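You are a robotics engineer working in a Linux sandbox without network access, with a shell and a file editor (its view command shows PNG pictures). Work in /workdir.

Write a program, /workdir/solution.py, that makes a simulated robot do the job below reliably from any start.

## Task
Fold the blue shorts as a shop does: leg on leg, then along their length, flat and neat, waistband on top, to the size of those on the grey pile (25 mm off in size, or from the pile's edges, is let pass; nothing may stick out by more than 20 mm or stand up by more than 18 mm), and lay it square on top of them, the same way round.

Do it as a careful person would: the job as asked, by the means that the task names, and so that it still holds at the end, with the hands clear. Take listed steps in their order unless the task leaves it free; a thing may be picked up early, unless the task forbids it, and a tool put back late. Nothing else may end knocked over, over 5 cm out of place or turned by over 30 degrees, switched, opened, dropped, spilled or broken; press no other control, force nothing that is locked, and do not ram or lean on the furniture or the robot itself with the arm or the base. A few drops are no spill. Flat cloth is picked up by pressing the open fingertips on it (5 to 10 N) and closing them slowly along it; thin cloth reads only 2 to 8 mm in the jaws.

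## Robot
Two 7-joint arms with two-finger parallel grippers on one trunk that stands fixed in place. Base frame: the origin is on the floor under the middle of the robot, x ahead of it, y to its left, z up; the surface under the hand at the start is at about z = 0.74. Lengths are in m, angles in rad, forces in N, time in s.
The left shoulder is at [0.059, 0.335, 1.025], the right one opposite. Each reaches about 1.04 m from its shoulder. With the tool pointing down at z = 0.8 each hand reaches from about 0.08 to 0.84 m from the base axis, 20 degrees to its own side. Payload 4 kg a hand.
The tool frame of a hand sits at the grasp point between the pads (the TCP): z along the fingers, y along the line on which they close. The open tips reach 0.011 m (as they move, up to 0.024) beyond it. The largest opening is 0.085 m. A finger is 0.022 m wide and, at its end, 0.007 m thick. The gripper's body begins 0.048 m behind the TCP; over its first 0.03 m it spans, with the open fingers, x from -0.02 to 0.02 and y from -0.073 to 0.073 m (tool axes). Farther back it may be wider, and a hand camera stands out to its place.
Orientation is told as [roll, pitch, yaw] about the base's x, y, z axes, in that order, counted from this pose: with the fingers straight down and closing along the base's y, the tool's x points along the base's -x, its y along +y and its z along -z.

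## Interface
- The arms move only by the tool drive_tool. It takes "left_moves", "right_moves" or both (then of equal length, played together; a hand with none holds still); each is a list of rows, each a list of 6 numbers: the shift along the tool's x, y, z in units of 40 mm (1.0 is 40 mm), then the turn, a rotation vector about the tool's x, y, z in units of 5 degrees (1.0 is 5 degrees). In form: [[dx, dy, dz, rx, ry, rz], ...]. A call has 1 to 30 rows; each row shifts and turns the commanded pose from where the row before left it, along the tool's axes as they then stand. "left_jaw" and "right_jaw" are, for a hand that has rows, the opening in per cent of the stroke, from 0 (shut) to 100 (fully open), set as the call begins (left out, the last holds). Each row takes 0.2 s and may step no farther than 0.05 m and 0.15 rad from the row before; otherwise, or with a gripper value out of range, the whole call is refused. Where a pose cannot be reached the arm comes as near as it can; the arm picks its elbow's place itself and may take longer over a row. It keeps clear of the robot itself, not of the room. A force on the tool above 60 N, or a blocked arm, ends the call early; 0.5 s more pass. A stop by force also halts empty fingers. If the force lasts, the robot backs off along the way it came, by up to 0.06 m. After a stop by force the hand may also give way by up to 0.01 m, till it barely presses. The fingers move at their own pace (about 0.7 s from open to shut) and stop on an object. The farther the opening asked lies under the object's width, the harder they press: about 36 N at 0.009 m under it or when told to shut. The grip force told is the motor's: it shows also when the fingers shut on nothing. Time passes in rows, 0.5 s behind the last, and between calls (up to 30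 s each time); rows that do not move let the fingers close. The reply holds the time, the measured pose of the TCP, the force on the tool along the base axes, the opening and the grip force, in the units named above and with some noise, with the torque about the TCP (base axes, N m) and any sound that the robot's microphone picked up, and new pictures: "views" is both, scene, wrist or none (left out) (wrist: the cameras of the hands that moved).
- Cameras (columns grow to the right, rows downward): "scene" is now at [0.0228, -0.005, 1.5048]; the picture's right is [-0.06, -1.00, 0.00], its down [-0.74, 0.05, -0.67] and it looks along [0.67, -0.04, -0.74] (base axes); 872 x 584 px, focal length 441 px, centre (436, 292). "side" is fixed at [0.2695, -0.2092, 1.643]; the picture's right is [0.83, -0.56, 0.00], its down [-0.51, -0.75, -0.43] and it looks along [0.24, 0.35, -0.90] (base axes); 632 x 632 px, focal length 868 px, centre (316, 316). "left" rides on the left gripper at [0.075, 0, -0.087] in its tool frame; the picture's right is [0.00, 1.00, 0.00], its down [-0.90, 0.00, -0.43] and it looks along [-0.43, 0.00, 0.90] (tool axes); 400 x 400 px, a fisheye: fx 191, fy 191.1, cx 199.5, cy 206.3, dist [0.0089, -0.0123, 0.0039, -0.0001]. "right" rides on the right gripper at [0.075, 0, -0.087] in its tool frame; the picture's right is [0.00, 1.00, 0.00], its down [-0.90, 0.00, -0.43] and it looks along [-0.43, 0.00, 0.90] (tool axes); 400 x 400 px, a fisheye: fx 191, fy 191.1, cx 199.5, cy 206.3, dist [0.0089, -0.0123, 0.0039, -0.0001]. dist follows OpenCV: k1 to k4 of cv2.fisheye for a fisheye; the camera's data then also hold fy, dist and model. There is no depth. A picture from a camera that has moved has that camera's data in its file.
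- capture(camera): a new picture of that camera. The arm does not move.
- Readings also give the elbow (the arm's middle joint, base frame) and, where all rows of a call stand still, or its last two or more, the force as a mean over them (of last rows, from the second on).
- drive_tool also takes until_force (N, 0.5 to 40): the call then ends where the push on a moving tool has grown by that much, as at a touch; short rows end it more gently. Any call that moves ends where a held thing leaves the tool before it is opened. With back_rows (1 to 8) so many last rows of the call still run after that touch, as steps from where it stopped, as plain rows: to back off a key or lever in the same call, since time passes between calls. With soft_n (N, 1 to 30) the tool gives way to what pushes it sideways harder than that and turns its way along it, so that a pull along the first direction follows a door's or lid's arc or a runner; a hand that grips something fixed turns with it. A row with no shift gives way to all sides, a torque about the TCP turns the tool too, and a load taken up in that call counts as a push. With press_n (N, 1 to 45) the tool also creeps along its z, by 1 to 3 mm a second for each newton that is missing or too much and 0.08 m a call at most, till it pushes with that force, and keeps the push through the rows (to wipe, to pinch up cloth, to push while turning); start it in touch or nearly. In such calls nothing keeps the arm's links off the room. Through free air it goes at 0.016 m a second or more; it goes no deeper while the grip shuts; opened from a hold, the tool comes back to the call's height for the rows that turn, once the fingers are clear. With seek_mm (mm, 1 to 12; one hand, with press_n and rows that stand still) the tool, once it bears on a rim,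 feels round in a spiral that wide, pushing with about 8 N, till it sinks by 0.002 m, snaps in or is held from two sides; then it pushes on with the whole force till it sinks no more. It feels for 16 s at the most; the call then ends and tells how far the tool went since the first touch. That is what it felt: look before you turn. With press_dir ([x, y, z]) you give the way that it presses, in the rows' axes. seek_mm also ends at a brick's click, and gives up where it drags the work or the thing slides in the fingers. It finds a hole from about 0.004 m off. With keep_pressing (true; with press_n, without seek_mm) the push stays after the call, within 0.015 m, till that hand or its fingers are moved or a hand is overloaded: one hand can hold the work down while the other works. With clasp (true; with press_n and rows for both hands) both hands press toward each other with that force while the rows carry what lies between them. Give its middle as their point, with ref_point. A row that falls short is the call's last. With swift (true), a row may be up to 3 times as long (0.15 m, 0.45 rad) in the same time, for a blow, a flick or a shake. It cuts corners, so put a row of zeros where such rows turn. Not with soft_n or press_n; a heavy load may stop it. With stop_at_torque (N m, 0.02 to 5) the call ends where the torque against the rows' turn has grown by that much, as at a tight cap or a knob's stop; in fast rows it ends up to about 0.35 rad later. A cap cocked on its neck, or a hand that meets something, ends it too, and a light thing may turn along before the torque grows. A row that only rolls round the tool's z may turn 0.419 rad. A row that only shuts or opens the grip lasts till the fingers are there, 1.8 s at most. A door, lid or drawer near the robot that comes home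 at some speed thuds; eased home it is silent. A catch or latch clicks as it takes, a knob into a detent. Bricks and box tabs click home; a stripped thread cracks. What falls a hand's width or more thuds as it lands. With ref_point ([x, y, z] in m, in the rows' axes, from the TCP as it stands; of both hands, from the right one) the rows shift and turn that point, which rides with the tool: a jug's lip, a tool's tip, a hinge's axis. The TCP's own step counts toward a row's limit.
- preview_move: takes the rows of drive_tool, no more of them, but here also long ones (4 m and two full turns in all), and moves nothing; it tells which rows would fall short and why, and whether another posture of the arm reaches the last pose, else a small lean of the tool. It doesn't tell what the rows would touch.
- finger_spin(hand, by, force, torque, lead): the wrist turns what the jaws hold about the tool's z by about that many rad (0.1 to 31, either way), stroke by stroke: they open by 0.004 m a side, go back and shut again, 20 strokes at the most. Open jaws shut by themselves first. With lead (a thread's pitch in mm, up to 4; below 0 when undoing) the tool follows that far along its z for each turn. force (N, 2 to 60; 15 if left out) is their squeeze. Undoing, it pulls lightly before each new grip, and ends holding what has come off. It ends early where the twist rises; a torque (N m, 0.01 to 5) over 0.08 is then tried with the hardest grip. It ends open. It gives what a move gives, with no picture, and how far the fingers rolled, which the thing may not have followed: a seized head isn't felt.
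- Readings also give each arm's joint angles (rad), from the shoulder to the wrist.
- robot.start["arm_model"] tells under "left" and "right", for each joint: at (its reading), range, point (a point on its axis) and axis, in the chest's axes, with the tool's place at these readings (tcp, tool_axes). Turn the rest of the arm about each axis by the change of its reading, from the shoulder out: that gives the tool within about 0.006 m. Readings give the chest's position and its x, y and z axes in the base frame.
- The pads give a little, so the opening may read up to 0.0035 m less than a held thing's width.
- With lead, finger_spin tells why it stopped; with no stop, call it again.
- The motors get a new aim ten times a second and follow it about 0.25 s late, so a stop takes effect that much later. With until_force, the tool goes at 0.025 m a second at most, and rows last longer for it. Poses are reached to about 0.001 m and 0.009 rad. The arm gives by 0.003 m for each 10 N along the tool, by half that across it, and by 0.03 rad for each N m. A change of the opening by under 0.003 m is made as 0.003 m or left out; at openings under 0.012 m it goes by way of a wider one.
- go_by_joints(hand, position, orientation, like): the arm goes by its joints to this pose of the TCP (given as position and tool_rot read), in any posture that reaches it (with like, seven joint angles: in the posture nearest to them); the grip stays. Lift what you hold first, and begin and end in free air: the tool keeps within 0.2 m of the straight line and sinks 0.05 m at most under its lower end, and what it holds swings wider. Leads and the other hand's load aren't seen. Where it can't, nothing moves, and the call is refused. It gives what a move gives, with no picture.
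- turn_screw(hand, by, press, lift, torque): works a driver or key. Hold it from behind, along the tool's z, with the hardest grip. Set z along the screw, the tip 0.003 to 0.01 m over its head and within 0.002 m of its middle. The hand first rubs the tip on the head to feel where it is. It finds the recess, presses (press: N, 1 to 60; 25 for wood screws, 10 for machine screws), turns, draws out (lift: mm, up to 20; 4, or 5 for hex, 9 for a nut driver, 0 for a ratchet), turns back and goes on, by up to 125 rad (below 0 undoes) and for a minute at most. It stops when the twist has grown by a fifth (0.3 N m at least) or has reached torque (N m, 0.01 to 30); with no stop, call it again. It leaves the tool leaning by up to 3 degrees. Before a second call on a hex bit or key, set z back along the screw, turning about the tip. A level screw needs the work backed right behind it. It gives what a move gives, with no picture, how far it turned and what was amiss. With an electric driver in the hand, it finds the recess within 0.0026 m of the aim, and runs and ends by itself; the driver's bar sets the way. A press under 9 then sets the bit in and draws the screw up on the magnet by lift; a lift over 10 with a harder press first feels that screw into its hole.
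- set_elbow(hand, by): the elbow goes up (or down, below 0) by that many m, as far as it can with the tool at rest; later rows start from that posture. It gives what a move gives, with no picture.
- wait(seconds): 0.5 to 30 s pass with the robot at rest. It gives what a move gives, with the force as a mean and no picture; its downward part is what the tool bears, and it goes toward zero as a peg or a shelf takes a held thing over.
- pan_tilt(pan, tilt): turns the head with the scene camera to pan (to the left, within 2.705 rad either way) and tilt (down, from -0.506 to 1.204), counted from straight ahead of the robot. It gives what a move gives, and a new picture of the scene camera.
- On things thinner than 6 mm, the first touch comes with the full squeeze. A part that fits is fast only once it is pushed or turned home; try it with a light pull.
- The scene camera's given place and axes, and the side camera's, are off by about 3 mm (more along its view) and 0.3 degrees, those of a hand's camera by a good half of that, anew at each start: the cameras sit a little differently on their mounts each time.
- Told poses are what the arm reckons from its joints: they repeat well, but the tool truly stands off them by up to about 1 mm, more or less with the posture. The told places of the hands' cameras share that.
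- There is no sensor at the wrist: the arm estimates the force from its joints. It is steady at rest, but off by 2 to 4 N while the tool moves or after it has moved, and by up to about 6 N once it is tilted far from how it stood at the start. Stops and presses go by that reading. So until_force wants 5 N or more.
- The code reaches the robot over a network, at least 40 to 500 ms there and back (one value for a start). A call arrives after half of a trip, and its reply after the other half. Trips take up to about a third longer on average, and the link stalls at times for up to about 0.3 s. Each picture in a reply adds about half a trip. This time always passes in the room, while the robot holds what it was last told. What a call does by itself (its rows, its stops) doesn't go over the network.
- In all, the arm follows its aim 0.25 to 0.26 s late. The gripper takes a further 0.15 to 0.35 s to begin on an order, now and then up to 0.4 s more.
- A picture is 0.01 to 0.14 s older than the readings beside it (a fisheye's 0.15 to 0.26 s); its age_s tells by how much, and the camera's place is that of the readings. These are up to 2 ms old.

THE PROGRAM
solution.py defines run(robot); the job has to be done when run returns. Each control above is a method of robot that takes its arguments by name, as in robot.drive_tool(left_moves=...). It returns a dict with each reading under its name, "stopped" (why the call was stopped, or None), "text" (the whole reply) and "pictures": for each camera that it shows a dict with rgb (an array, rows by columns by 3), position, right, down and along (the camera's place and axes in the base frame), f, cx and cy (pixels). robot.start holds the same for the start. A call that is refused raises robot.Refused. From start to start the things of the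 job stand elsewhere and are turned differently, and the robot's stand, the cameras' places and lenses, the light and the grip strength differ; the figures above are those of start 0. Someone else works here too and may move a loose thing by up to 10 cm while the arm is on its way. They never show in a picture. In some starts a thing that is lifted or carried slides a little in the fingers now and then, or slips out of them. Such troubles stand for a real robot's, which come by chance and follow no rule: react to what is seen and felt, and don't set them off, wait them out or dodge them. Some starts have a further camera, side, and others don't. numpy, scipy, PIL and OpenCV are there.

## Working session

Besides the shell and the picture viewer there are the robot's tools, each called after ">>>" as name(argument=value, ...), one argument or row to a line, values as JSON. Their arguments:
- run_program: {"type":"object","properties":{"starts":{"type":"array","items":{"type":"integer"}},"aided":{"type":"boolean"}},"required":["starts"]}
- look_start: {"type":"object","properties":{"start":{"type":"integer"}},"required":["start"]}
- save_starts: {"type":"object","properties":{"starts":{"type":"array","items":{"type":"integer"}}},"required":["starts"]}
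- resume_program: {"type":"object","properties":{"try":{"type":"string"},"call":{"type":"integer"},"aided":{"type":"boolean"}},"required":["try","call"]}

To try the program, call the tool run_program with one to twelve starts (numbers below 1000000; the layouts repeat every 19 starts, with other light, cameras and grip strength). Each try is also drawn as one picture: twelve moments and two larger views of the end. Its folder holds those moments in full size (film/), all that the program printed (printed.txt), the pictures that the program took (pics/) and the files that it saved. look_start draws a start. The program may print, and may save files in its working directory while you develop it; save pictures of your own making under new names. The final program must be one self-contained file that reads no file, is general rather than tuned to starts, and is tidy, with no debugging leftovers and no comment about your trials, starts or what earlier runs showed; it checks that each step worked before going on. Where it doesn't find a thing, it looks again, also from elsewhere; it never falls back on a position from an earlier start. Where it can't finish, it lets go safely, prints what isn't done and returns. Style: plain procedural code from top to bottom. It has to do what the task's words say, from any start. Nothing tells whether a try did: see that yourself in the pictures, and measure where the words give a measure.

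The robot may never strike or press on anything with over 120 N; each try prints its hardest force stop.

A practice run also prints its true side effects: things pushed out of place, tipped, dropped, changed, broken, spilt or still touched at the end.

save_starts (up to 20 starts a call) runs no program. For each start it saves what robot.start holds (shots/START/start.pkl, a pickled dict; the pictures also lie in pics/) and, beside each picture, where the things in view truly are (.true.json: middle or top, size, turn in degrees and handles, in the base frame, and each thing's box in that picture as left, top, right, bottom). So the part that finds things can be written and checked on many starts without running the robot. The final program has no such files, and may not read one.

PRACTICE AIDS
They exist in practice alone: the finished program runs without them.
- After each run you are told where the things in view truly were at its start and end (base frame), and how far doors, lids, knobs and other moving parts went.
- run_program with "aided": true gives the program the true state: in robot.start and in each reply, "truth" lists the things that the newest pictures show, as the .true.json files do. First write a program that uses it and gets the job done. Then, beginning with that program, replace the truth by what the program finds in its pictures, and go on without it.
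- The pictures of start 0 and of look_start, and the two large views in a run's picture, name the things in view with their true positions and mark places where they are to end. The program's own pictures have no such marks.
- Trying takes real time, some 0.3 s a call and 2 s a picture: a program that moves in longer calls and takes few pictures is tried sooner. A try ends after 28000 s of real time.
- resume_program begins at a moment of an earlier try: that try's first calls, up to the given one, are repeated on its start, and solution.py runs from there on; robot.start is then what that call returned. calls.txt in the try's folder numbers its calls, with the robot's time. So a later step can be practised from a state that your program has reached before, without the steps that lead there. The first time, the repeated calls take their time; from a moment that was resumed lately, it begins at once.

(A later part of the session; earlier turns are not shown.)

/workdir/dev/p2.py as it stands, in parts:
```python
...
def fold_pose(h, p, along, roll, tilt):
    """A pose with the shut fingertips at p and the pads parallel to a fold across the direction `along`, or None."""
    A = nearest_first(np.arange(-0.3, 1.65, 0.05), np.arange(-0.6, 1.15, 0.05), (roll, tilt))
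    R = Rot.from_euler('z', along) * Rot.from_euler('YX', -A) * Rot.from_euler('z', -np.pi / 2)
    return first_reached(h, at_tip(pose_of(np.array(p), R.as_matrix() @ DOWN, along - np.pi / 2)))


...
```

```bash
    """Hang the shorts by one point and draw them out: what trails last is a corner. End with a far-apart pair in the hands."""
    P = GRID[mask]
    around = attempt * 2.4
    corner = P[np.argmax(np.linalg.norm(P - P.mean(0) + 0.03 * heading(ROOM['turn'] + np.pi + around), axis=1))]
    out = outward(P, corner)
    trail = ROOM['turn'] - np.pi / 2
    end = on_table(ROOM['lane'], min(max(ROOM['edge'] + 0.06, -0.3) + 0.7, ROOM['left'] + 0.08))
    for i in range(4):
        pinch_corners(robot, {'left': (corner, out, out + np.pi / 2)}, 0.045, 0.018 if i else 0.024)
        hang_and_lay(robot, {'left': end}, trail, 0.68, 0.7, {'left': angle(end - SHOULDER['left'][:2]) - 0.3}, 0.2)
        P = GRID[shorts_mask(head_view(robot))]
        corner = extreme(P, trail)
        out = outward(P, corner)
        length = np.linalg.norm(corner - tip('left')[:2])
        say('tip', corner, length)
        if length > (0.55, 0.48, 0.45, 0)[i]:
            break
        move(robot, {'left': [hand_pose('left', [*(end + 0.17 * heading(trail)), TABLE_Z + 0.06], AIM['left'][5])]}, speed=0.4)
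        let_go(robot, ['left'])
    pinch_corners(robot, {'right': (corner, out, out + np.pi / 2)}, 0.045, 0.018)


def take_far_tip(robot, mask):
    """The shorts lie as a triangle: its far tip and the end farther from it are the two hems."""
    P = GRID[mask]
    far = extreme(P, ROOM['turn'])
    ends = {h: extreme(P, ROOM['turn'] + SIDE[h] * 2.0) for h in HANDS}
    ends[min(HANDS, key=lambda h: np.linalg.norm(far - ends[h]))] = far
    pinch_corners(robot, {h: (p, outward(P, p), outward(P, p)) for h, p in ends.items()}, 0.045, 0.018)


def lay_wide(robot):
    """Stretch what the hands hold and lay it out toward the robot."""
    d = tip('left') - tip('right')
    span = min(np.linalg.norm(d), 0.53)
    turn = wrap(ROOM['turn'] + np.pi / 2 - angle(d))
    ends = {h: on_table(max(ROOM['near'] + 0.03, 0.37), ROOM['middle'] + SIDE[h] * span / 2) for h in HANDS}
    hang_and_lay(robot, ends, ROOM['turn'], 0.43, 0.53, {h: AIM[h][5] + turn for h in HANDS}, 0.025, widest=0.565)
    let_go(robot, HANDS)


def lay_flat(robot, mask, pose):
    """Take the waistband by its ends and lay the shorts flat, hems toward the robot. The hands keep their hold."""
    corners = {}
    for h in HANDS:
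        out = pose[2] + SIDE[h] * np.pi / 4
        corners[h] = (corner_near(mask, placed(SEAM[0] * [1, SIDE[h]], pose), out), out, out + SIDE[h] * V['square'] * np.pi / 4)
    pinch_corners(robot, corners, 0.04, 0.02)
    yaws = {h: AIM[h][5] + wrap(ROOM['turn'] - pose[2]) for h in HANDS}
    waist = max(ROOM['near'] + 0.01, 0.35) + 0.455
    middle = min(max(0.1, ROOM['edge'] + 0.33), ROOM['left'] - 0.33, 0.24)
    for i in range(2):
        span = min(0.3, np.linalg.norm(tip('left') - tip('right')) - 0.01)
        ends = {h: on_table(waist - 0.02, middle + SIDE[h] * span / 2) for h in HANDS}
        hang_and_lay(robot, ends, ROOM['turn'] + np.pi, 0.43, 0.55, yaws, 0.018, widest=0.305)
        mask = shorts_mask(head_view(robot))
        pose, contrast = fit(mask, FLAT, ROOM['turn'], 5)
        P = local(GRID[mask], pose)
        gaps = [np.linalg.norm(P - c * [1, s], axis=1).min() for c in (SEAM[-1], INSEAM[0]) for s in (1, -1)]
        say('FLAT', pose, contrast.mean(), area(mask), np.array(gaps))
        if area(mask) > 0.19 and max(gaps) < (0.03, 0.05)[i]:
            return mask, pose
        if area(mask) < 0.17:
            break
    raise Lost('the shorts do not lie flat')


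def fold_legs(robot, mask, pose):
    """Lay the left leg on the right: the left hand carries the waistband's end, the right hand the hem's."""
    out = {'left': pose[2] - np.pi / 2, 'right': pose[2] - 2.25}
    ends = {'left': tip('right')[:2] + 0.004 * heading(out['left']),
            'right': corner_near(mask, placed(SEAM[-1] * MIRROR, pose), out['right']) - 0.028 * heading(out['right'])}
    let_go(robot, ['right'], brush={'right': out['left']})
    hem = pose[2] + 2.25
    pinch_corners(robot, {'right': (corner_near(mask, placed(SEAM[-1], pose), hem), hem, hem)}, 0.04, 0.014)
    start, yaw = {h: tip(h) for h in HANDS}, {h: AIM[h][5] for h in HANDS}

    def arc(h, s):
        radius = (ends[h] - start[h][:2]) / 2
        z = start[h][2] + (floor(ends[h]) + 0.02 - start[h][2]) * s + 0.75 * np.linalg.norm(radius) * np.sin(np.pi * s)
        return [*(start[h][:2] + radius * (1 - np.cos(np.pi * s))), z], yaw[h] - wrap(2 * (yaw[h] - pose[2])) * s

    move(robot, path(HANDS, arc, np.linspace(0.06, 1, 14)), speed=[0.15] + [0.24] * 11 + [0.15, 0.1])
    let_go(robot, HANDS, brush=out)


def fold_onto_pile(robot, pose):
    """Lift the halved shorts at the crotch, so that they fold over, and lay them on the pile with the legs under."""
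    pictures = hand_views(robot, {'left': placed([-0.22, -0.1], pose), 'right': ROOM['pile'][:2] - on_table(0, max(0, ROOM['edge'] + 0.2))})
    pile = find_pile(pictures['right'])
    if pile is not None:
        ROOM['pile'] = pile
    mask = shorts_mask(pictures['left'], TABLE_Z + 0.01)
    pose, contrast = fit(mask, HALF, pose[2], 20)
    P = local(GRID[mask], pose)
    say('HALF', pose, contrast.mean(), area(mask), P.min(0), P.max(0))
    if contrast.mean() < 0.6:
        raise Lost('the legs do not lie on each other')
    width = V['w']
    grips = {'left': -0.03, 'right': P[abs(P[:, 0] + 0.277) < 0.01, 1].min() + V['inset']}
    tilt = {'left': 0.2, 'right': 0.}
    at = {h: placed([-0.277, y], pose) for h, y in grips.items()}
    poses = {h: pinch_pose(h, p, floor(p) + 0.008, pose[2] - np.pi / 2, width, tilt[h]) for h, p in at.items()}
    hover(robot, poses, width)
    pinch(robot, poses, V['force'])
    high, low = PILE_Z + 0.277 - width / 2 + 0.02, PILE_Z + 0.02

    def laying(h, s, goal, extra):
        x = 0.137 + extra + (width / 2 - 0.274 - extra) * s
        p = [*placed([x, 0.155 + grips[h]], goal), low + (high - low) * (1 - s) ** 1.35]
        return fold_pose(h, p, goal[2], V['roll'] * s, tilt[h])

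    for offset, extra in [(0, 0.07), (0, 0.05)] + [(d, 0.035) for d in np.arange(0, 0.5, 0.02)]:
        goal = np.array([*placed(offset * np.array([-0.2, 0.98]), ROOM['pile']), ROOM['pile'][2]])
        if all(laying(h, s, goal, extra) is not None for h in HANDS for s in (0, 0.1, 1)):
            break
    say('GOAL', goal, offset, extra)
    start = {h: tip(h) for h in HANDS}
    move(robot, {h: [fold_pose(h, [*start[h][:2], z], pose[2], 0, tilt[h]) for z in (start[h][2] + 0.04, high + 0.01)] for h in HANDS},
         speed=[0.1, 0.2], views='both')

    def carrying(h, s):
        p = start[h][:2] + (placed([0.137 + extra, 0.155 + grips[h]], goal) - start[h][:2]) * s
        return fold_pose(h, [*p, high + 0.01 * (1 - s ** 4)], pose[2] + wrap(goal[2] - pose[2]) * s, 0, tilt[h])

    move(robot, {h: [carrying(h, s) for s in np.linspace(0.1, 1, 10)] for h in HANDS}, speed=[0.15] + [0.24] * 8 + [0.12], hold=2, views='both')
    move(robot, {h: [laying(h, s, goal, extra) for s in np.linspace(0.1, 1, 10)] for h in HANDS}, speed=[0.18] * 9 + [0.1], views='both')
    let_go(robot, HANDS, 0.03, brush={h: goal[2] + np.pi for h in HANDS})
    return goal, offset


def inspect(robot, goal):
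    mask = shorts_mask(hand_views(robot, {'right': goal[:2]})['right'], PILE_Z + 0.008)
    pose, contrast = fit(mask, FOLDED, goal[2], 25)
    P = local(GRID[mask], ROOM['pile'])
    say('FOLDED', local(pose[:2], ROOM['pile']), pose[2] - ROOM['pile'][2], contrast.mean(), area(mask), P.min(0), P.max(0))
    return mask, pose


def pull_square(robot, mask, pose):
    """Draw the folded shorts the rest of the way onto the pile, by the edge of the legs."""
    P = local(GRID[mask], pose)
    grip = np.array([0.015, P[abs(P[:, 0] - 0.015) < 0.01, 1].min() + 0.03])
    p = placed(grip, pose)
    poses = {'right': pinch_pose('right', p, PILE_Z + 0.008, closing_along('right', p, pose[2]), 0.04)}
    hover(robot, poses, 0.04)
    shift = placed(grip, ROOM['pile']) - p
    if V['drag'] == 'pinch':
        pinch(robot, poses)
        move(robot, {'right': [shifted(AIM['right'], 0.008), shifted(AIM['right'], 0.008, shift)]}, speed=0.08, views='both')
        let_go(robot, ['right'])
    else:
        q = poses['right']
        move(robot, {'right': [shifted(q, 0.012), q]}, speed=[0.2, 0.08])
        drive(robot, still(['right'], 2), press_n=3)
        drive(robot, {'right': [shifted(AIM['right'], 0, shift * s) for s in np.linspace(0, 1, 16)[1:]]}, press_n=3, views='both')
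        let_go(robot, ['right'])


def smooth(robot, pose):
    for p, out in (((-0.12, 0.125), np.pi), ((-0.12, -0.09), np.pi), ((0.115, -0.01), -0.8), ((0.02, -0.125), -1.3)):
        a, b = (placed(np.array(p) + k * heading(out), pose) for k in (-0.04, 0.04))
        p = placed(p, pose)
        yaw = closing_along('right', p, pose[2] + out)
        if V['smooth'] == 'pat':
            q = pinch_pose('right', p, PILE_Z + 0.02, yaw, 0.012)
            move(robot, {'right': [shifted(q, 0.05), q]}, speed=[0.35, 0.15], **jaws(['right'], 0.012))
            drive(robot, still(['right'], 2), press_n=6)
        else:
            qa, qb = (pinch_pose('right', c, PILE_Z + 0.017, yaw, 0.012) for c in (a, b))
            move(robot, {'right': [shifted(qa, 0.05), qa, qb]}, speed=[0.35, 0.15, 0.1], **jaws(['right'], 0.012))
        move(robot, {'right': [shifted(AIM['right'], 0.06)]}, views='wrist')


def do_job(robot):
    wide = False
    for attempt in range(9):
        if STATE['t'] > 260: raise Done()
        try:
            park(robot)
            mask = shorts_mask(head_view(robot))
            pose, contrast = fit(mask, HIPS, ROOM['turn'], 35, 0.02)
            say('STATE', wide, area(mask), pose, contrast.mean())
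            if contrast.mean() > 0.78 and area(mask) > 0.12:
                wide = False
                mask, pose = lay_flat(robot, mask, pose)
                fold_legs(robot, mask, pose)
                goal, offset = fold_onto_pile(robot, pose)
                park(robot)
                head_view(robot)
                mask, pose = inspect(robot, goal)
                if offset:
                    pull_square(robot, mask, pose)
                    mask, pose = inspect(robot, ROOM['pile'])
                smooth(robot, pose)
                inspect(robot, ROOM['pile'])
                return park(robot)
            if wide and area(mask) > 0.085:
                wide = False
                take_far_tip(robot, mask)
            else:
                wide = False
                draw_out(robot, mask, attempt)
            lay_wide(robot)
            wide = True
        except Lost as why:
            say('LOST', str(why))
            put_down(robot)


def run(robot):
    note(robot.start)
    i = [0, 4, 7, 8, 18, 6, 16, 11, 3, 10, 9, 13, 1, 5, 12, 14, 15, 17, 2].index(start_number() % 19)
    V.update(square=i % 3 != 2, w=(0.035, 0.05)[i % 2], force=(7, 10)[i // 2 % 2], inset=(0.03, 0.04)[i // 4 % 2], roll=(0, 0.8)[(i + i // 2) % 2],
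             drag=('pinch', 'press')[i in (7, 9)], smooth=('pat', 'skim')[i // 3 % 2])
    try:
        survey(robot)
        do_job(robot)
    except (Done, Lost) as e:
        say('END', repr(e))
EOF
cat > dev/dry.py <<'EOF'

# ---- dry run: the arms go through the motions above the cloth, with made-up masks
def polymask(P):
    im = np.zeros(GX.shape, np.uint8)
    cv2.fillPoly(im, [np.round(np.stack([(GY[0, 0] - P[:, 1]) / CELL, (GX[0, 0] - P[:, 0]) / CELL], -1)).astype(np.int32)], 1)
    return im > 0
DRY = {'mask': None}
_mask, _drive, _hang, _letgo, _legs, _pile, _pull = shorts_mask, drive, hang_and_lay, let_go, fold_legs, fold_onto_pile, pull_square
shorts_mask = lambda c, z=0.746: _mask(robot_start['pictures']['scene'], 0.76) if DRY['mask'] is None else DRY['mask']
is_empty = lambda h: False
tension = lambda: 0
REAL = {}
def drive(robot, poses, **options):
    options.pop('press_n', None)
    if options.get('views') in ('both',) : options.pop('views')
    lift = lambda q: np.array([q[0], q[1], max(q[2], 0.875), *q[3:]])
    for h in poses:
        if np.linalg.norm(lift(AIM[h]) - AIM[h]) > 0: AIM[h] = lift(AIM[h])
    r = _drive(robot, {h: [lift(q) for q in qs] for h, qs in poses.items()}, **options)
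    if STATE['short']: say('SHORT', *[(h, np.round(qs[-1], 3).tolist()) for h, qs in poses.items()])
    for h, qs in poses.items():
        if not STATE['short'] and not r['stopped']: AIM[h] = qs[-1].copy()
    return r
def hang_and_lay(robot, ends, trail, length, *a, **k):
    _hang(robot, ends, trail, length, *a, **k)
    mid = np.mean([tip(h)[:2] for h in ends], 0)
    if len(ends) == 1:
        q = mid + heading(trail) * (0.58 if DRY.get('twice') else 0.45); e = np.array([.05, 0]); DRY['twice'] = True
        DRY['mask'] = polymask(np.array([mid, (mid + q) / 2 + e, q, (mid + q) / 2 - e]))
    else:
        DRY['mask'] = polymask(placed(FLAT, np.array([*(mid + on_table(0.39 if np.cos(trail - ROOM['turn']) > 0 else 0.02, 0)), ROOM['turn']])))
def fold_legs(robot, mask, pose):
    _legs(robot, mask, pose); DRY['mask'] = polymask(placed(HALF, pose))
def fold_onto_pile(robot, pose):
    goal, offset = _pile(robot, pose); DRY['mask'] = polymask(placed(FOLDED, goal)); return goal, offset
def pull_square(*a):
    _pull(*a); DRY['mask'] = polymask(placed(FOLDED, ROOM['pile']))
_run = run
def run(robot):
    global robot_start
    robot_start = robot.start
    _run(robot)
EOF
cat > dev/t_dry.py <<'EOF'
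import sys, os; sys.path.insert(0, '/workdir/dev')
from fake import *
from multiprocessing import Pool
piles = {0:(.49,-.463,-97),1:(.601,-.548,-71),2:(.115,-.87,-135),3:(.586,-.747,-105),4:(.409,-.483,-91),5:(.597,-.554,-82),6:(.504,-.535,-70),7:(.455,-.498,-98),8:(.564,-.405,-100),9:(.588,-.185,-79),10:(.711,-.601,-96),11:(.648,-.611,-98),12:(.638,-.619,-107),13:(.643,-.095,-84),14:(.689,-.47,-66),15:(.646,-.5,-66),16:(.646,-.542,-101),17:(.475,-.107,-112),18:(.618,-.442,-90)}
def one(s):
    m = loadsol()
    d = '/tmp/fake/x_start%d' % s; os.makedirs(d, exist_ok=True); os.chdir(d)
    if os.path.exists('log.txt'): os.remove('log.txt')
    x, y, a = piles[s]
    rb = Fake(s, dict(name='folded grey shorts', centre=[x, y, .764], yaw=a))
    m.find_pile = lambda c: np.array([x, y, np.radians(a + 90)])
    try: m.run(rb)
    except Exception as e:
        import traceback; return '%d CRASH %s' % (s, traceback.format_exc()[-700:])
    L = open('log.txt').read().split('\n')
    return '%d t=%.0f calls %d\n' % (s, rb.t, m.STATE['n']) + '\n'.join('    ' + l[:170] for l in L if any(k in l for k in ('NO P', 'LOST', 'END', 'GOAL')))
if __name__ == '__main__':
    for r in Pool(6).map(one, [int(a) for a in sys.argv[1:]] or range(19)): print(r)
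EOF
cat dev/dbg.py dev/p1.py dev/p2.py dev/p3.py dev/dry.py > solution.py; nproc; OMP_NUM_THREADS=1 python3 dev/t_dry.py
```

```text
2
0 t=144 calls 78
    [56|101.1|   5] GOAL [0.49, -0.463, -0.122] 0 0.07
1 t=142 calls 78
    [56|101.1|   5] GOAL [0.601, -0.548, 0.332] 0 0.07
2 t=87 calls 65
    [35| 60.0|   3] NO PINCH POSE left [0.771, -0.471] -0.784
    [35| 60.0|   3] LOST out of reach
    [39| 63.5|   3] NO PINCH POSE left [0.771, -0.471] -0.784
    [39| 63.5|   3] LOST out of reach
    [43| 67.0|   4] NO PINCH POSE left [0.771, -0.471] -0.784
    [43| 67.0|   4] LOST out of reach
    [47| 70.5|   4] NO PINCH POSE left [0.771, -0.471] -0.784
    [47| 70.5|   4] LOST out of reach
    [51| 74.0|   4] NO PINCH POSE left [0.771, -0.471] -0.784
    [51| 74.0|   4] LOST out of reach
    [55| 77.5|   4] NO PINCH POSE left [0.771, -0.471] -0.784
    [55| 77.5|   4] LOST out of reach
    [59| 81.0|   4] NO PINCH POSE left [0.771, -0.471] -0.784
    [59| 81.0|   4] LOST out of reach
    [63| 84.5|   4] NO PINCH POSE left [0.771, -0.471] -0.784
    [63| 84.5|   4] LOST out of reach
3 t=160 calls 86
    [56|102.3|   3] GOAL [0.604, -0.447, -0.262] 0.3 0.035
4 t=142 calls 78
    [56|100.7|   3] GOAL [0.409, -0.483, -0.017] 0 0.07
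5 t=142 calls 78
    [56|100.5|   4] GOAL [0.597, -0.554, 0.14] 0 0.05
6 t=140 calls 74
    [56|101.7|   4] GOAL [0.504, -0.535, 0.349] 0 0.07
7 t=146 calls 78
    [56|101.9|   3] GOAL [0.455, -0.498, -0.14] 0 0.07
8 t=142 calls 74
    [56|100.9|   4] GOAL [0.564, -0.405, -0.175] 0 0.07
9 t=145 calls 74
    [56|104.5|   3] GOAL [0.588, -0.185, 0.192] 0 0.07
10 t=158 calls 81
    [56|101.9|   4] GOAL [0.692, -0.402, -0.105] 0.2 0.035
11 t=157 calls 85
    [56|101.3|   4] GOAL [0.638, -0.451, -0.14] 0.16 0.035
12 t=162 calls 86
    [56|102.5|   4] GOAL [0.661, -0.38, -0.297] 0.24 0.035
13 t=142 calls 74
    [56|104.3|   4] GOAL [0.643, -0.095, 0.105] 0 0.07
14 t=143 calls 74
    [56|101.1|   2] GOAL [0.689, -0.47, 0.419] 0 0.07
15 t=143 calls 74
    [56|100.9|   4] GOAL [0.646, -0.5, 0.419] 0 0.07
16 t=159 calls 86
    [56|100.9|   4] GOAL [0.645, -0.422, -0.192] 0.12 0.035
17 CRASH ^^^^^^^^^^^^^^^^^^^^^^^^^^^^^^^^^^^^^^^^^^^^^^^^^^^^^^^^^^^^^^^^^^^^^^^^
  File "/workdir/solution.py", line 368, in move
    paths = {h: np.vstack([AIM[h], *w]) for h, w in paths.items()}
                ~~~~~~~~~^^^^^^^^^^^^^^
    return _nx.concatenate(arrs, 0, dtype=dtype, casting=casting)
           ~~~~~~~~~~~~~~~^^^^^^^^^^^^^^^^^^^^^^^^^^^^^^^^^^^^^^^
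ValueError: all the input array dimensions except for the concatenation axis must match exactly, but along dimension 1, the array at index 0 has size 6 and the array at index 1 has size 1

18 t=144 calls 74
    [56|101.5|   3] GOAL [0.618, -0.442, 0.0] 0 0.07
```

```bash
cd /workdir && sed -i 's/nearest_first(np.arange(-0.3, 1.65, 0.05), np.arange(-0.6, 1.15, 0.05)/nearest_first(np.arange(-0.7, 1.65, 0.05), np.arange(-0.6, 1.15, 0.05)/' dev/p2.py && cat dev/dbg.py dev/p1.py dev/p2.py dev/p3.py dev/dry.py > solution.py; OMP_NUM_THREADS=1 python3 dev/t_dry.py 17 4; grep -A12 GOAL /tmp/fake/x_start17/log.txt | cut -c1-260; grep -A12 GOAL /tmp/fake/x_start4/log.txt | cut -c1-260
```

```text
17 t=141 calls 74
    [56|104.3|   1] GOAL [0.475, -0.107, -0.384] 0 0.07
4 t=141 calls 78
    [56|100.7|   1] GOAL [0.409, -0.483, -0.017] 0 0.07
[56|104.3|   1] GOAL [0.475, -0.107, -0.384] 0 0.07
[57|106.9|   1] PIC
[57|106.9|   1]   drive 9   ('l', [0.527, 0.204, 1.078, -0.0, -0.2, -1.571], [0, 0, 0], 0.004, [-1.2, -1.3, 0.0]) ('r', [0.527, -0.006, 1.078, 0.0, -0.0, -1.571], [0, 0, 0], 0.004, [-1.2, -1.3, 0.0])
[58|110.3|   1] PIC
[58|110.3|   1]   drive 13   ('l', [0.706, -0.06, 1.065, 0.334, -0.358, -2.001], [0, 0, 0], 0.004, [-1.2, -1.3, 0.0]) ('r', [0.633, -0.269, 1.068, 0.0, -0.0, -1.955], [0, 0, 0], 0.004, [-1.2, -1.3, 0.0])
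[59|113.9|   2] PIC
[59|113.9|   2]   drive 14   ('l', [0.411, 0.055, 0.875, 0.305, -0.178, -1.964], [0, 0, 0], 0.004, [-1.2, -1.3, 0.0]) ('r', [0.342, -0.161, 0.875, -0.221, 0.477, -2.026], [0, 0, 0], 0.004, [-1.2, -1.3, 0.0])
[60|114.9|   2] PIC
[60|114.9|   2]   drive 1 left_ja=35 right_j=35  ('l', [0.411, 0.055, 0.875, 0.305, -0.178, -1.964], [0, 0, 0], 0.03, [-1.2, -1.3, 0.0]) ('r', [0.342, -0.161, 0.875, -0.221, 0.477, -2.026], [0, 0, 0], 0.03, [-1.2, -1.3, 0.0])
[61|116.7|   2] PIC
[61|116.7|   2]   drive 5   ('l', [0.357, 0.079, 0.902, 0.305, -0.178, -1.964], [0, 0, 0], 0.03, [-1.2, -1.3, 0.0]) ('r', [0.309, -0.162, 0.898, -0.221, 0.477, -2.026], [0, 0, 0], 0.03, [-1.2, -1.3, 0.0])
[62|119.7|   2] PIC
[62|119.7|   2]   drive 11 swift=True  ('l', [0.38, 0.57, 1.08, 0.0, 0.0, 0.0], [0, 0, 0], 0.03, [-1.2, -1.3, 0.0]) ('r', [0.38, -0.57, 1.08, 0.0, 0.0, 0.0], [0, 0, 0], 0.03, [-1.2, -1.3, 0.0])
[56|100.7|   1] GOAL [0.409, -0.483, -0.017] 0 0.07
[57|103.3|   1] PIC
[57|103.3|   1]   drive 9   ('l', [0.527, 0.064, 1.078, -0.0, -0.2, -1.571], [0, 0, 0], 0.004, [-1.2, -1.3, 0.0]) ('r', [0.527, -0.146, 1.078, 0.0, -0.0, -1.571], [0, 0, 0], 0.004, [-1.2, -1.3, 0.0])
[58|106.9|   2] PIC
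[58|106.9|   2]   drive 14   ('l', [0.61, -0.346, 1.06, 0.4, -0.733, -1.774], [0, 0, 0], 0.004, [-1.2, -1.3, 0.0]) ('r', [0.614, -0.577, 1.068, -0.001, -0.05, -1.588], [0, 0, 0], 0.004, [-1.2, -1.3, 0.0])
[59|110.7|   2] PIC
[59|110.7|   2]   drive 15   ('l', [0.295, -0.347, 0.875, 0.182, -0.406, -1.629], [0, 0, 0], 0.004, [-1.2, -1.3, 0.0]) ('r', [0.282, -0.58, 0.875, 0.628, 0.364, -1.469], [0, 0, 0], 0.004, [-1.2, -1.3, 0.0])
[60|111.7|   2] PIC
[60|111.7|   2]   drive 1 left_ja=35 right_j=35  ('l', [0.295, -0.347, 0.875, 0.182, -0.406, -1.629], [0, 0, 0], 0.03, [-1.2, -1.3, 0.0]) ('r', [0.282, -0.58, 0.875, 0.628, 0.364, -1.469], [0, 0, 0], 0.03, [-1.2, -1.3, 0.0])
[61|113.5|   2] PIC
[61|113.5|   2]   drive 5   ('l', [0.243, -0.33, 0.9, 0.182, -0.406, -1.629], [0, 0, 0], 0.03, [-1.2, -1.3, 0.0]) ('r', [0.214, -0.593, 0.89, 0.628, 0.364, -1.469], [0, 0, 0], 0.03, [-1.2, -1.3, 0.0])
[62|116.5|   2] PIC
[62|116.5|   2]   drive 11 swift=True  ('l', [0.38, 0.57, 1.08, 0.0, 0.0, 0.0], [0, 0, 0], 0.03, [-1.2, -1.3, 0.0]) ('r', [0.38, -0.57, 1.08, 0.0, 0.0, 0.0], [0, 0, 0], 0.03, [-1.2, -1.3, 0.0])
```

>>> run_program(
  starts=[0,3,4,6,7,9,10,11,12,13,14,17],
  aided=true,
)

```text
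start 0: the program ran to its end; ended at 274 s after 123 calls; force stops 0; side effects: none; picture: runs/011_start0/film.png
truly, at the start (base frame, m): blue shorts middle [0.492, -0.053, 0.769], its own corners (two of the hem, then the upper outer ends) [[0.429, 0.019, 0.748], [0.402, -0.095, 0.741], [0.562, -0.084, 0.742], [0.478, 0.045, 0.745]], the middle of its top edge [0.581, 0.02, 0.742], 20% lying open; folded grey shorts middle [0.49, -0.463, 0.764], turned -97.0 degrees; folded grey shorts middle [0.483, -0.467, 0.748], turned -100.0 degrees
truly, at the end (base frame, m): blue shorts middle [0.492, -0.053, 0.769], its own corners (two of the hem, then the upper outer ends) [[0.429, 0.019, 0.748], [0.402, -0.095, 0.741], [0.562, -0.084, 0.742], [0.478, 0.045, 0.745]], the middle of its top edge [0.581, 0.02, 0.742], 20% lying open

start 3: the program ran to its end; ended at 284 s after 119 calls; force stops 0; side effects: none; picture: runs/011_start3/film.png
truly, at the start (base frame, m): blue shorts middle [0.528, -0.225, 0.769], its own corners (two of the hem, then the upper outer ends) [[0.457, -0.162, 0.748], [0.444, -0.278, 0.741], [0.602, -0.248, 0.742], [0.502, -0.13, 0.745]], the middle of its top edge [0.608, -0.142, 0.742], 20% lying open
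truly, at the end (base frame, m): blue shorts middle [0.528, -0.225, 0.769], its own corners (two of the hem, then the upper outer ends) [[0.457, -0.162, 0.748], [0.444, -0.278, 0.741], [0.602, -0.248, 0.742], [0.502, -0.13, 0.745]], the middle of its top edge [0.608, -0.142, 0.742], 20% lying open

start 4: the program ran to its end; ended at 262 s after 109 calls; force stops 0; side effects: none; picture: runs/011_start4/film.png
truly, at the start (base frame, m): blue shorts middle [0.48, -0.085, 0.769], its own corners (two of the hem, then the upper outer ends) [[0.454, 0.006, 0.748], [0.381, -0.085, 0.741], [0.53, -0.144, 0.742], [0.509, 0.009, 0.745]], the middle of its top edge [0.592, -0.058, 0.742], 20% lying open; folded grey shorts middle [0.409, -0.483, 0.764], turned -91.0 degrees; folded grey shorts middle [0.401, -0.494, 0.748], turned -94.0 degrees
truly, at the end (base frame, m): blue shorts middle [0.48, -0.085, 0.769], its own corners (two of the hem, then the upper outer ends) [[0.454, 0.006, 0.748], [0.381, -0.085, 0.741], [0.53, -0.144, 0.742], [0.509, 0.009, 0.745]], the middle of its top edge [0.592, -0.058, 0.742], 20% lying open

start 6: the program ran to its end; ended at 287 s after 131 calls; force stops 0; side effects: none; picture: runs/011_start6/film.png
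truly, at the start (base frame, m): blue shorts middle [0.411, -0.197, 0.769], its own corners (two of the hem, then the upper outer ends) [[0.36, -0.117, 0.748], [0.316, -0.226, 0.741], [0.476, -0.239, 0.742], [0.412, -0.098, 0.745]], the middle of its top edge [0.51, -0.139, 0.742], 20% lying open; folded grey shorts middle [0.504, -0.535, 0.764], turned -70.0 degrees; folded grey shorts middle [0.496, -0.536, 0.748], turned -73.0 degrees
truly, at the end (base frame, m): blue shorts middle [0.411, -0.197, 0.769], its own corners (two of the hem, then the upper outer ends) [[0.36, -0.117, 0.748], [0.316, -0.226, 0.741], [0.476, -0.239, 0.742], [0.412, -0.098, 0.745]], the middle of its top edge [0.51, -0.139, 0.742], 20% lying open

start 7: the program ran to its end; ended at 266 s after 117 calls; force stops 0; side effects: none; picture: runs/011_start7/film.png
truly, at the start (base frame, m): blue shorts middle [0.508, -0.066, 0.769], its own corners (two of the hem, then the upper outer ends) [[0.438, -0.002, 0.748], [0.424, -0.119, 0.741], [0.581, -0.089, 0.742], [0.483, 0.029, 0.745]], the middle of its top edge [0.589, 0.017, 0.742], 20% lying open; folded grey shorts middle [0.455, -0.498, 0.764], turned -98.0 degrees; folded grey shorts middle [0.448, -0.501, 0.748], turned -101.0 degrees
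truly, at the end (base frame, m): blue shorts middle [0.508, -0.066, 0.769], its own corners (two of the hem, then the upper outer ends) [[0.438, -0.002, 0.748], [0.424, -0.119, 0.741], [0.581, -0.089, 0.742], [0.483, 0.029, 0.745]], the middle of its top edge [0.589, 0.017, 0.742], 20% lying open

start 9: the program ran to its end; ended at 272 s after 107 calls; force stops 0; side effects: none; picture: runs/011_start9/film.png
truly, at the start (base frame, m): blue shorts middle [0.575, 0.184, 0.769], its own corners (two of the hem, then the upper outer ends) [[0.542, 0.274, 0.748], [0.476, 0.177, 0.741], [0.629, 0.13, 0.742], [0.597, 0.281, 0.745]], the middle of its top edge [0.684, 0.22, 0.742], 20% lying open; folded grey shorts middle [0.588, -0.185, 0.764], turned -79.0 degrees; folded grey shorts middle [0.585, -0.191, 0.748], turned -82.0 degrees
truly, at the end (base frame, m): blue shorts middle [0.575, 0.184, 0.769], its own corners (two of the hem, then the upper outer ends) [[0.542, 0.274, 0.748], [0.476, 0.177, 0.741], [0.629, 0.13, 0.742], [0.597, 0.281, 0.745]], the middle of its top edge [0.684, 0.22, 0.742], 20% lying open

start 10: the program ran to its end; ended at 190 s after 84 calls; force stops 0; side effects: none; picture: runs/011_start10/film.png
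truly, at the start (base frame, m): blue shorts middle [0.677, -0.214, 0.769], its own corners (two of the hem, then the upper outer ends) [[0.609, -0.148, 0.748], [0.591, -0.264, 0.741], [0.75, -0.239, 0.742], [0.655, -0.118, 0.745]], the middle of its top edge [0.76, -0.134, 0.742], 20% lying open
truly, at the end (base frame, m): blue shorts middle [0.677, -0.214, 0.769], its own corners (two of the hem, then the upper outer ends) [[0.609, -0.148, 0.748], [0.591, -0.264, 0.741], [0.75, -0.239, 0.742], [0.655, -0.118, 0.745]], the middle of its top edge [0.76, -0.134, 0.742], 20% lying open

start 11: the program ran to its end; ended at 270 s after 131 calls; force stops 0; side effects: none; picture: runs/011_start11/film.png
truly, at the start (base frame, m): blue shorts middle [0.554, -0.176, 0.769], its own corners (two of the hem, then the upper outer ends) [[0.484, -0.112, 0.748], [0.47, -0.229, 0.741], [0.628, -0.199, 0.742], [0.529, -0.081, 0.745]], the middle of its top edge [0.634, -0.093, 0.742], 20% lying open
truly, at the end (base frame, m): blue shorts middle [0.554, -0.176, 0.769], its own corners (two of the hem, then the upper outer ends) [[0.484, -0.112, 0.748], [0.47, -0.229, 0.741], [0.628, -0.199, 0.742], [0.529, -0.081, 0.745]], the middle of its top edge [0.634, -0.093, 0.742], 20% lying open

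start 12: the program ran to its end; ended at 274 s after 133 calls; force stops 0; side effects: none; picture: runs/011_start12/film.png
truly, at the start (base frame, m): blue shorts middle [0.649, -0.239, 0.769], its own corners (two of the hem, then the upper outer ends) [[0.574, -0.181, 0.748], [0.569, -0.298, 0.741], [0.724, -0.257, 0.742], [0.617, -0.146, 0.745]], the middle of its top edge [0.723, -0.151, 0.742], 20% lying open
truly, at the end (base frame, m): blue shorts middle [0.649, -0.239, 0.769], its own corners (two of the hem, then the upper outer ends) [[0.574, -0.181, 0.748], [0.569, -0.298, 0.741], [0.724, -0.257, 0.742], [0.617, -0.146, 0.745]], the middle of its top edge [0.723, -0.151, 0.742], 20% lying open

start 13: the program ran to its end; ended at 279 s after 112 calls; force stops 0; side effects: none; picture: runs/011_start13/film.png
truly, at the start (base frame, m): blue shorts middle [0.589, 0.291, 0.769], its own corners (two of the hem, then the upper outer ends) [[0.551, 0.378, 0.748], [0.491, 0.278, 0.741], [0.646, 0.24, 0.742], [0.605, 0.389, 0.745]], the middle of its top edge [0.696, 0.334, 0.742], 20% lying open; folded grey shorts middle [0.643, -0.095, 0.764], turned -84.0 degrees; folded grey shorts middle [0.638, -0.106, 0.748], turned -87.0 degrees
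truly, at the end (base frame, m): blue shorts middle [0.589, 0.291, 0.769], its own corners (two of the hem, then the upper outer ends) [[0.551, 0.378, 0.748], [0.491, 0.278, 0.741], [0.646, 0.24, 0.742], [0.605, 0.389, 0.745]], the middle of its top edge [0.696, 0.334, 0.742], 20% lying open

start 14: the program ran to its end; ended at 271 s after 109 calls; force stops 0; side effects: none; picture: runs/011_start14/film.png
truly, at the start (base frame, m): blue shorts middle [0.608, -0.139, 0.769], its own corners (two of the hem, then the upper outer ends) [[0.55, -0.063, 0.748], [0.516, -0.176, 0.741], [0.676, -0.174, 0.742], [0.6, -0.04, 0.745]], the middle of its top edge [0.702, -0.071, 0.742], 20% lying open; folded grey shorts middle [0.689, -0.47, 0.764], turned -66.0 degrees; folded grey shorts middle [0.677, -0.468, 0.748], turned -68.0 degrees
truly, at the end (base frame, m): blue shorts middle [0.608, -0.139, 0.769], its own corners (two of the hem, then the upper outer ends) [[0.55, -0.063, 0.748], [0.516, -0.176, 0.741], [0.676, -0.174, 0.742], [0.6, -0.04, 0.745]], the middle of its top edge [0.702, -0.071, 0.742], 20% lying open

start 17: the program ran to its end; ended at 267 s after 116 calls; force stops 0; side effects: none; picture: runs/011_start17/film.png
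truly, at the start (base frame, m): blue shorts middle [0.494, 0.295, 0.769], its own corners (two of the hem, then the upper outer ends) [[0.444, 0.376, 0.748], [0.398, 0.268, 0.741], [0.558, 0.252, 0.742], [0.497, 0.394, 0.745]], the middle of its top edge [0.594, 0.351, 0.742], 20% lying open; folded grey shorts middle [0.475, -0.107, 0.764], turned -112.0 degrees; folded grey shorts middle [0.477, -0.103, 0.748], turned -115.0 degrees
truly, at the end (base frame, m): blue shorts middle [0.494, 0.295, 0.769], its own corners (two of the hem, then the upper outer ends) [[0.444, 0.376, 0.748], [0.398, 0.268, 0.741], [0.558, 0.252, 0.742], [0.497, 0.394, 0.745]], the middle of its top edge [0.594, 0.351, 0.742], 20% lying open
```

```bash
cd /workdir; for s in 0 3 4 6 7 9 10 11 12 13 14 17; do echo "== $s"; grep -h "SHORT\|LOST\|NO P\|END\|GOAL\| ! " runs/011_start$s/log.txt | cut -c1-230 | head -9; done
```

```text
== 0
[45| 98.7| 109]      ! right hand out of reach, approached as far as the arm can: row 7 (row 7: the arm would meet the other arm; short by 0.064 m and 0.07 rad)
[45| 98.7| 109] SHORT ('right', [0.395, 0.391, 0.855, 0.314, 0.248, 0.67])
[45| 98.7| 109] LOST out of reach
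[47|102.0| 111]      ! right hand out of reach, approached as far as the arm can: row 2 (row 2: the arm would meet the other arm; short by 0.03 m and 0.0 rad)
[47|102.0| 111] SHORT ('left', [0.78, 0.244, 0.872, 0.119, -0.015, -0.009]) ('right', [0.422, 0.33, 0.958, 0.301, 0.228, 0.599])
[60|133.4| 148]      ! right hand out of reach, approached as far as the arm can: row 7 (row 7: the arm would meet the other arm; short by 0.063 m and 0.07 rad)
[60|133.4| 148] SHORT ('right', [0.395, 0.391, 0.855, 0.314, 0.248, 0.67])
[60|133.4| 148] LOST out of reach
[62|136.7| 151]      ! right hand out of reach, approached as far as the arm can: row 2 (row 2: the arm would meet the other arm; short by 0.035 m and 0.0 rad)
== 3
[45|110.3| 111]      ! right hand out of reach, approached as far as the arm can: row 7 (row 7: the arm would meet the other arm; short by 0.057 m and 0.017 rad)
[45|110.3| 111] SHORT ('right', [0.393, 0.314, 0.854, 0.093, 0.075, 0.68])
[45|110.3| 111] LOST out of reach
[47|114.0| 114]      ! right hand out of reach, approached as far as the arm can: row 1 (row 1: the arm would meet the other arm; short by 0.011 m and 0.0 rad)
[47|114.0| 114] SHORT ('left', [0.776, 0.172, 0.871, 0.146, -0.033, -0.785]) ('right', [0.424, 0.267, 0.967, 0.1, 0.076, 0.691])
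[59|143.2| 151]      ! right hand out of reach, approached as far as the arm can: row 7 (row 7: the arm would meet the other arm; short by 0.078 m and 0.017 rad)
[59|143.2| 151] SHORT ('right', [0.393, 0.314, 0.854, 0.093, 0.075, 0.68])
[59|143.2| 151] LOST out of reach
[61|146.4| 155]      ! right hand out of reach, approached as far as the arm can: row 2 (row 2: the arm would meet the other arm; short by 0.025 m and 0.0 rad)
== 4
[45|104.2| 108]      ! right hand out of reach, approached as far as the arm can: row 7 (row 7: the arm would meet the other arm; short by 0.061 m and 0.07 rad)
[45|104.2| 108] SHORT ('right', [0.395, 0.391, 0.855, 0.314, 0.248, 0.67])
[45|104.2| 108] LOST out of reach
[47|107.7| 112]      ! right hand out of reach, approached as far as the arm can: row 2 (row 2: the arm would meet the other arm; short by 0.035 m and 0.0 rad)
[47|107.7| 112] SHORT ('left', [0.78, 0.244, 0.872, 0.119, -0.015, -0.009]) ('right', [0.42, 0.333, 0.961, 0.306, 0.229, 0.598])
[48|109.4| 114]      ! right hand out of reach, approached as far as the arm can: row 1 (row 1: the arm would meet the other arm; short by 0.037 m and 0.017 rad)
[48|109.4| 114] SHORT ('left', [0.38, 0.57, 1.08, 0.0, 0.0, 0.0]) ('right', [0.38, -0.57, 1.08, 0.0, 0.0, 0.0])
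[61|144.1| 156]      ! right hand out of reach, approached as far as the arm can: row 7 (row 7: the arm would meet the other arm; short by 0.058 m and 0.07 rad)
[61|144.1| 156] SHORT ('right', [0.395, 0.391, 0.855, 0.314, 0.248, 0.67])
== 6
[45|104.3| 109]      ! right hand out of reach, approached as far as the arm can: row 4 (row 4: the arm would meet the other arm; short by 0.033 m and 0.0 rad)
[45|104.3| 109] SHORT ('right', [0.394, 0.353, 0.855, 0.218, 0.176, 0.678])
[45|104.3| 109] LOST out of reach
[47|107.8| 112]      ! right hand out of reach, approached as far as the arm can: row 2 (row 2: the arm would meet the other arm; short by 0.006 m and 0.0 rad)
[59|134.5| 145]      ! right hand out of reach, approached as far as the arm can: row 4 (row 4: the arm would meet the other arm; short by 0.029 m and 0.0 rad)
[59|134.5| 145] SHORT ('right', [0.394, 0.353, 0.855, 0.218, 0.176, 0.678])
[59|134.5| 145] LOST out of reach
[73|164.4| 181]      ! right hand out of reach, approached as far as the arm can: row 4 (row 4: the arm would meet the other arm; short by 0.018 m and 0.0 rad)
[73|164.4| 181] SHORT ('right', [0.394, 0.353, 0.855, 0.218, 0.176, 0.678])
== 7
[45|105.5| 111]      ! right hand out of reach, approached as far as the arm can: row 4 (row 4: the arm would meet the other arm; short by 0.031 m and 0.017 rad)
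[45|105.5| 111] SHORT ('right', [0.391, 0.393, 0.855, 0.311, 0.251, 0.679])
[45|105.5| 111] LOST out of reach
[47|109.1| 114]      ! right hand out of reach, approached as far as the arm can: row 2 (row 2: the arm would meet the other arm; short by 0.018 m and 0.0 rad)
[47|109.1| 114] SHORT ('left', [0.777, 0.251, 0.872, 0.119, -0.014, -0.785]) ('right', [0.561, 0.148, 0.963, 0.281, 0.178, 0.727])
[59|138.0| 148]      ! right hand out of reach, approached as far as the arm can: row 4 (row 4: the arm would meet the other arm; short by 0.021 m and 0.0 rad)
[59|138.0| 148] SHORT ('right', [0.391, 0.393, 0.855, 0.311, 0.251, 0.679])
[59|138.0| 148] LOST out of reach
[61|142.1| 153]      ! right hand out of reach, approached as far as the arm can: row 2 (row 2: the arm would meet the other arm; short by 0.011 m and 0.0 rad)
== 9
[45|112.2| 116]      ! right hand out of reach, approached as far as the arm can: row 7 (row 7: the arm would meet the other arm; short by 0.083 m and 0.122 rad)
[45|112.2| 116] SHORT ('right', [0.38, 0.527, 0.853, 0.513, 0.715, 0.949])
[45|112.2| 116] LOST out of reach
[47|115.1| 119]      ! right hand out of reach, approached as far as the arm can: row 2 (row 2: the arm would meet the other arm; short by 0.032 m and 0.0 rad)
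[47|115.1| 119] SHORT ('left', [0.776, 0.396, 0.872, 0.09, 0.008, 0.009]) ('right', [0.409, 0.439, 0.952, 0.492, 0.649, 0.833])
[60|151.8| 164]      ! right hand out of reach, approached as far as the arm can: row 7 (row 7: the arm would meet the other arm; short by 0.082 m and 0.14 rad)
[60|151.8| 164] SHORT ('right', [0.38, 0.527, 0.853, 0.513, 0.715, 0.949])
[60|151.8| 164] LOST out of reach
[62|155.3| 168]      ! right hand out of reach, approached as far as the arm can: row 2 (row 2: the arm would meet the other arm; short by 0.03 m and 0.0 rad)
== 10
[49|106.1| 105]      ! right hand out of reach, approached as far as the arm can: row 8 (row 8: the arm would meet the other arm; short by 0.022 m and 0.052 rad)
[49|106.1| 105] SHORT ('left', [0.902, -0.054, 0.776, 0.762, -0.352, -0.006]) ('right', [0.531, -0.187, 0.784, 0.0, 0.0, -0.687])
[51|109.8| 108]      ! right hand out of reach, approached as far as the arm can: row 4 (row 4: the arm would meet the other arm; short by 0.005 m and 0.0 rad)
[51|109.8| 108] SHORT ('left', [0.884, 0.125, 0.962, 0.59, -0.114, -0.011]) ('right', [0.49, 0.211, 1.046, 0.192, 0.24, 0.243])
[56|121.1| 122] GOAL [0.699, -0.382, -0.106] 0.22 0.035
[70|157.3| 163]      ! right hand out of reach, approached as far as the arm can: row 10 (row 10: joint 4 at its end (1 is at the shoulder); short by 0.016 m and 0.0 rad)
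[70|157.3| 163] SHORT ('right', [0.722, -0.722, 0.802, -0.0, -0.0, -1.678])
[72|160.7| 167]      ! right hand out of reach, approached as far as the arm can: row 1 (row 1: joint 4 at its end (1 is at the shoulder); short by 0.023 m and 0.0 rad)
[72|160.7| 167] SHORT ('right', [0.712, -0.635, 0.964, 0.004, -0.007, -1.679])
== 11
[45| 95.6| 100]      ! right hand out of reach, approached as far as the arm can: row 4 (row 4: the arm would meet the other arm; short by 0.021 m and 0.017 rad)
[45| 95.6| 100] SHORT ('right', [0.426, 0.392, 0.855, 0.343, 0.276, 0.679])
[45| 95.6| 100] LOST out of reach
[59|125.8| 136]      ! right hand out of reach, approached as far as the arm can: row 4 (row 4: the arm would meet the other arm; short by 0.008 m and 0.017 rad)
[59|125.8| 136] SHORT ('right', [0.426, 0.392, 0.855, 0.343, 0.276, 0.679])
[59|125.8| 136] LOST out of reach
[73|155.8| 170]      ! right hand out of reach, approached as far as the arm can: row 5 (row 5: the arm would meet the other arm; short by 0.089 m and 0.087 rad)
[73|155.8| 170] SHORT ('right', [0.426, 0.392, 0.855, 0.343, 0.276, 0.679])
[73|155.8| 170] LOST out of reach
== 12
[45| 96.5| 102]      ! right hand out of reach, approached as far as the arm can: row 7 (row 7: the arm would meet the other arm; short by 0.028 m and 0.0 rad)
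[45| 96.5| 102] SHORT ('right', [0.429, 0.36, 0.855, 0.249, 0.201, 0.678])
[45| 96.5| 102] LOST out of reach
[47|101.1| 106]      ! right hand out of reach, approached as far as the arm can: row 2 (row 2: the arm would meet the other arm; short by 0.039 m and 0.0 rad)
[47|101.1| 106] SHORT ('left', [0.805, 0.217, 0.87, 0.237, -0.037, -0.785]) ('right', [0.436, 0.328, 0.961, 0.247, 0.194, 0.68])
[48|102.6| 107]      ! right hand out of reach, approached as far as the arm can: row 1 (row 1: the arm would meet the other arm; short by 0.038 m and 0.017 rad)
[48|102.6| 107] SHORT ('left', [0.38, 0.57, 1.08, 0.0, 0.0, 0.0]) ('right', [0.38, -0.57, 1.08, 0.0, 0.0, 0.0])
[61|137.6| 146]      ! right hand out of reach, approached as far as the arm can: row 4 (row 4: the arm would meet the other arm; short by 0.017 m and 0.0 rad)
[61|137.6| 146] SHORT ('right', [0.429, 0.36, 0.855, 0.249, 0.201, 0.678])
== 13
[46|107.6| 114]      ! right hand out of reach, approached as far as the arm can: row 6 (row 6: the arm would meet the other arm; short by 0.066 m and 0.052 rad)
[46|107.6| 114] SHORT ('right', [0.384, 0.523, 0.853, 0.517, 0.712, 0.942])
[46|107.6| 114] LOST out of reach
[48|112.3| 119]      ! right hand out of reach, approached as far as the arm can: row 2 (row 2: the arm would meet the other arm; short by 0.023 m and 0.0 rad)
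[48|112.3| 119] SHORT ('left', [0.777, 0.389, 0.872, 0.12, 0.009, -0.785]) ('right', [0.464, 0.379, 0.956, 0.481, 0.59, 0.897])
[49|114.0| 120]      ! right hand out of reach, approached as far as the arm can: row 1 (row 1: the arm would meet the other arm; short by 0.014 m and 0.017 rad)
[49|114.0| 120] SHORT ('left', [0.38, 0.57, 1.08, 0.0, 0.0, 0.0]) ('right', [0.38, -0.57, 1.08, 0.0, 0.0, 0.0])
[62|153.1| 163]      ! right hand out of reach, approached as far as the arm can: row 7 (row 7: the arm would meet the other arm; short by 0.036 m and 0.035 rad)
[62|153.1| 163] SHORT ('right', [0.384, 0.523, 0.853, 0.517, 0.712, 0.942])
== 14
[45|105.0| 112]      ! right hand out of reach, approached as far as the arm can: row 7 (row 7: the arm would meet the other arm; short by 0.011 m and 0.017 rad)
[45|105.0| 112] SHORT ('right', [0.467, 0.391, 0.855, 0.405, 0.327, 0.679])
[45|105.0| 112] LOST out of reach
[47|109.5| 115]      ! right hand out of reach, approached as far as the arm can: row 2 (row 2: the arm would meet the other arm; short by 0.023 m and 0.0 rad)
[47|109.5| 115] SHORT ('left', [0.84, 0.252, 0.868, 0.358, -0.038, -0.0]) ('right', [0.457, 0.369, 0.96, 0.399, 0.326, 0.669])
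[60|143.2| 155]      ! right hand out of reach, approached as far as the arm can: row 7 (row 7: the arm would meet the other arm; short by 0.011 m and 0.017 rad)
[60|143.2| 155] SHORT ('right', [0.467, 0.391, 0.855, 0.405, 0.327, 0.679])
[60|143.2| 155] LOST out of reach
[62|146.9| 159]      ! right hand out of reach, approached as far as the arm can: row 2 (row 2: the arm would meet the other arm; short by 0.021 m and 0.0 rad)
== 17
[46|102.3| 108]      ! right hand out of reach, approached as far as the arm can: row 6 (row 6: the arm would meet the other arm; short by 0.058 m and 0.052 rad)
[46|102.3| 108] SHORT ('right', [0.384, 0.523, 0.853, 0.517, 0.712, 0.942])
[46|102.3| 108] LOST out of reach
[48|106.7| 111]      ! right hand out of reach, approached as far as the arm can: row 2 (row 2: the arm would meet the other arm; short by 0.034 m and 0.0 rad)
[48|106.7| 111] SHORT ('left', [0.777, 0.389, 0.872, 0.12, 0.009, -0.785]) ('right', [0.462, 0.384, 0.952, 0.493, 0.593, 0.899])
[51|114.0| 121]      ! left hand out of reach, approached as far as the arm can: row 9 (row 9: joint 1 at its end (1 is at the shoulder); short by 0.017 m and 0.035 rad)
[51|114.0| 121] SHORT ('left', [0.792, 0.399, 0.854, 0.17, -0.17, -0.785]) ('right', [0.787, 0.076, 0.855, 0.368, 0.368, 0.785])
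[51|114.0| 121] LOST out of reach
[53|116.4| 124]      ! left hand out of reach, approached as far as the arm can: row 1 (row 1: joint 1 at its end (1 is at the shoulder); short by 0.034 m and 0.0 rad)
```

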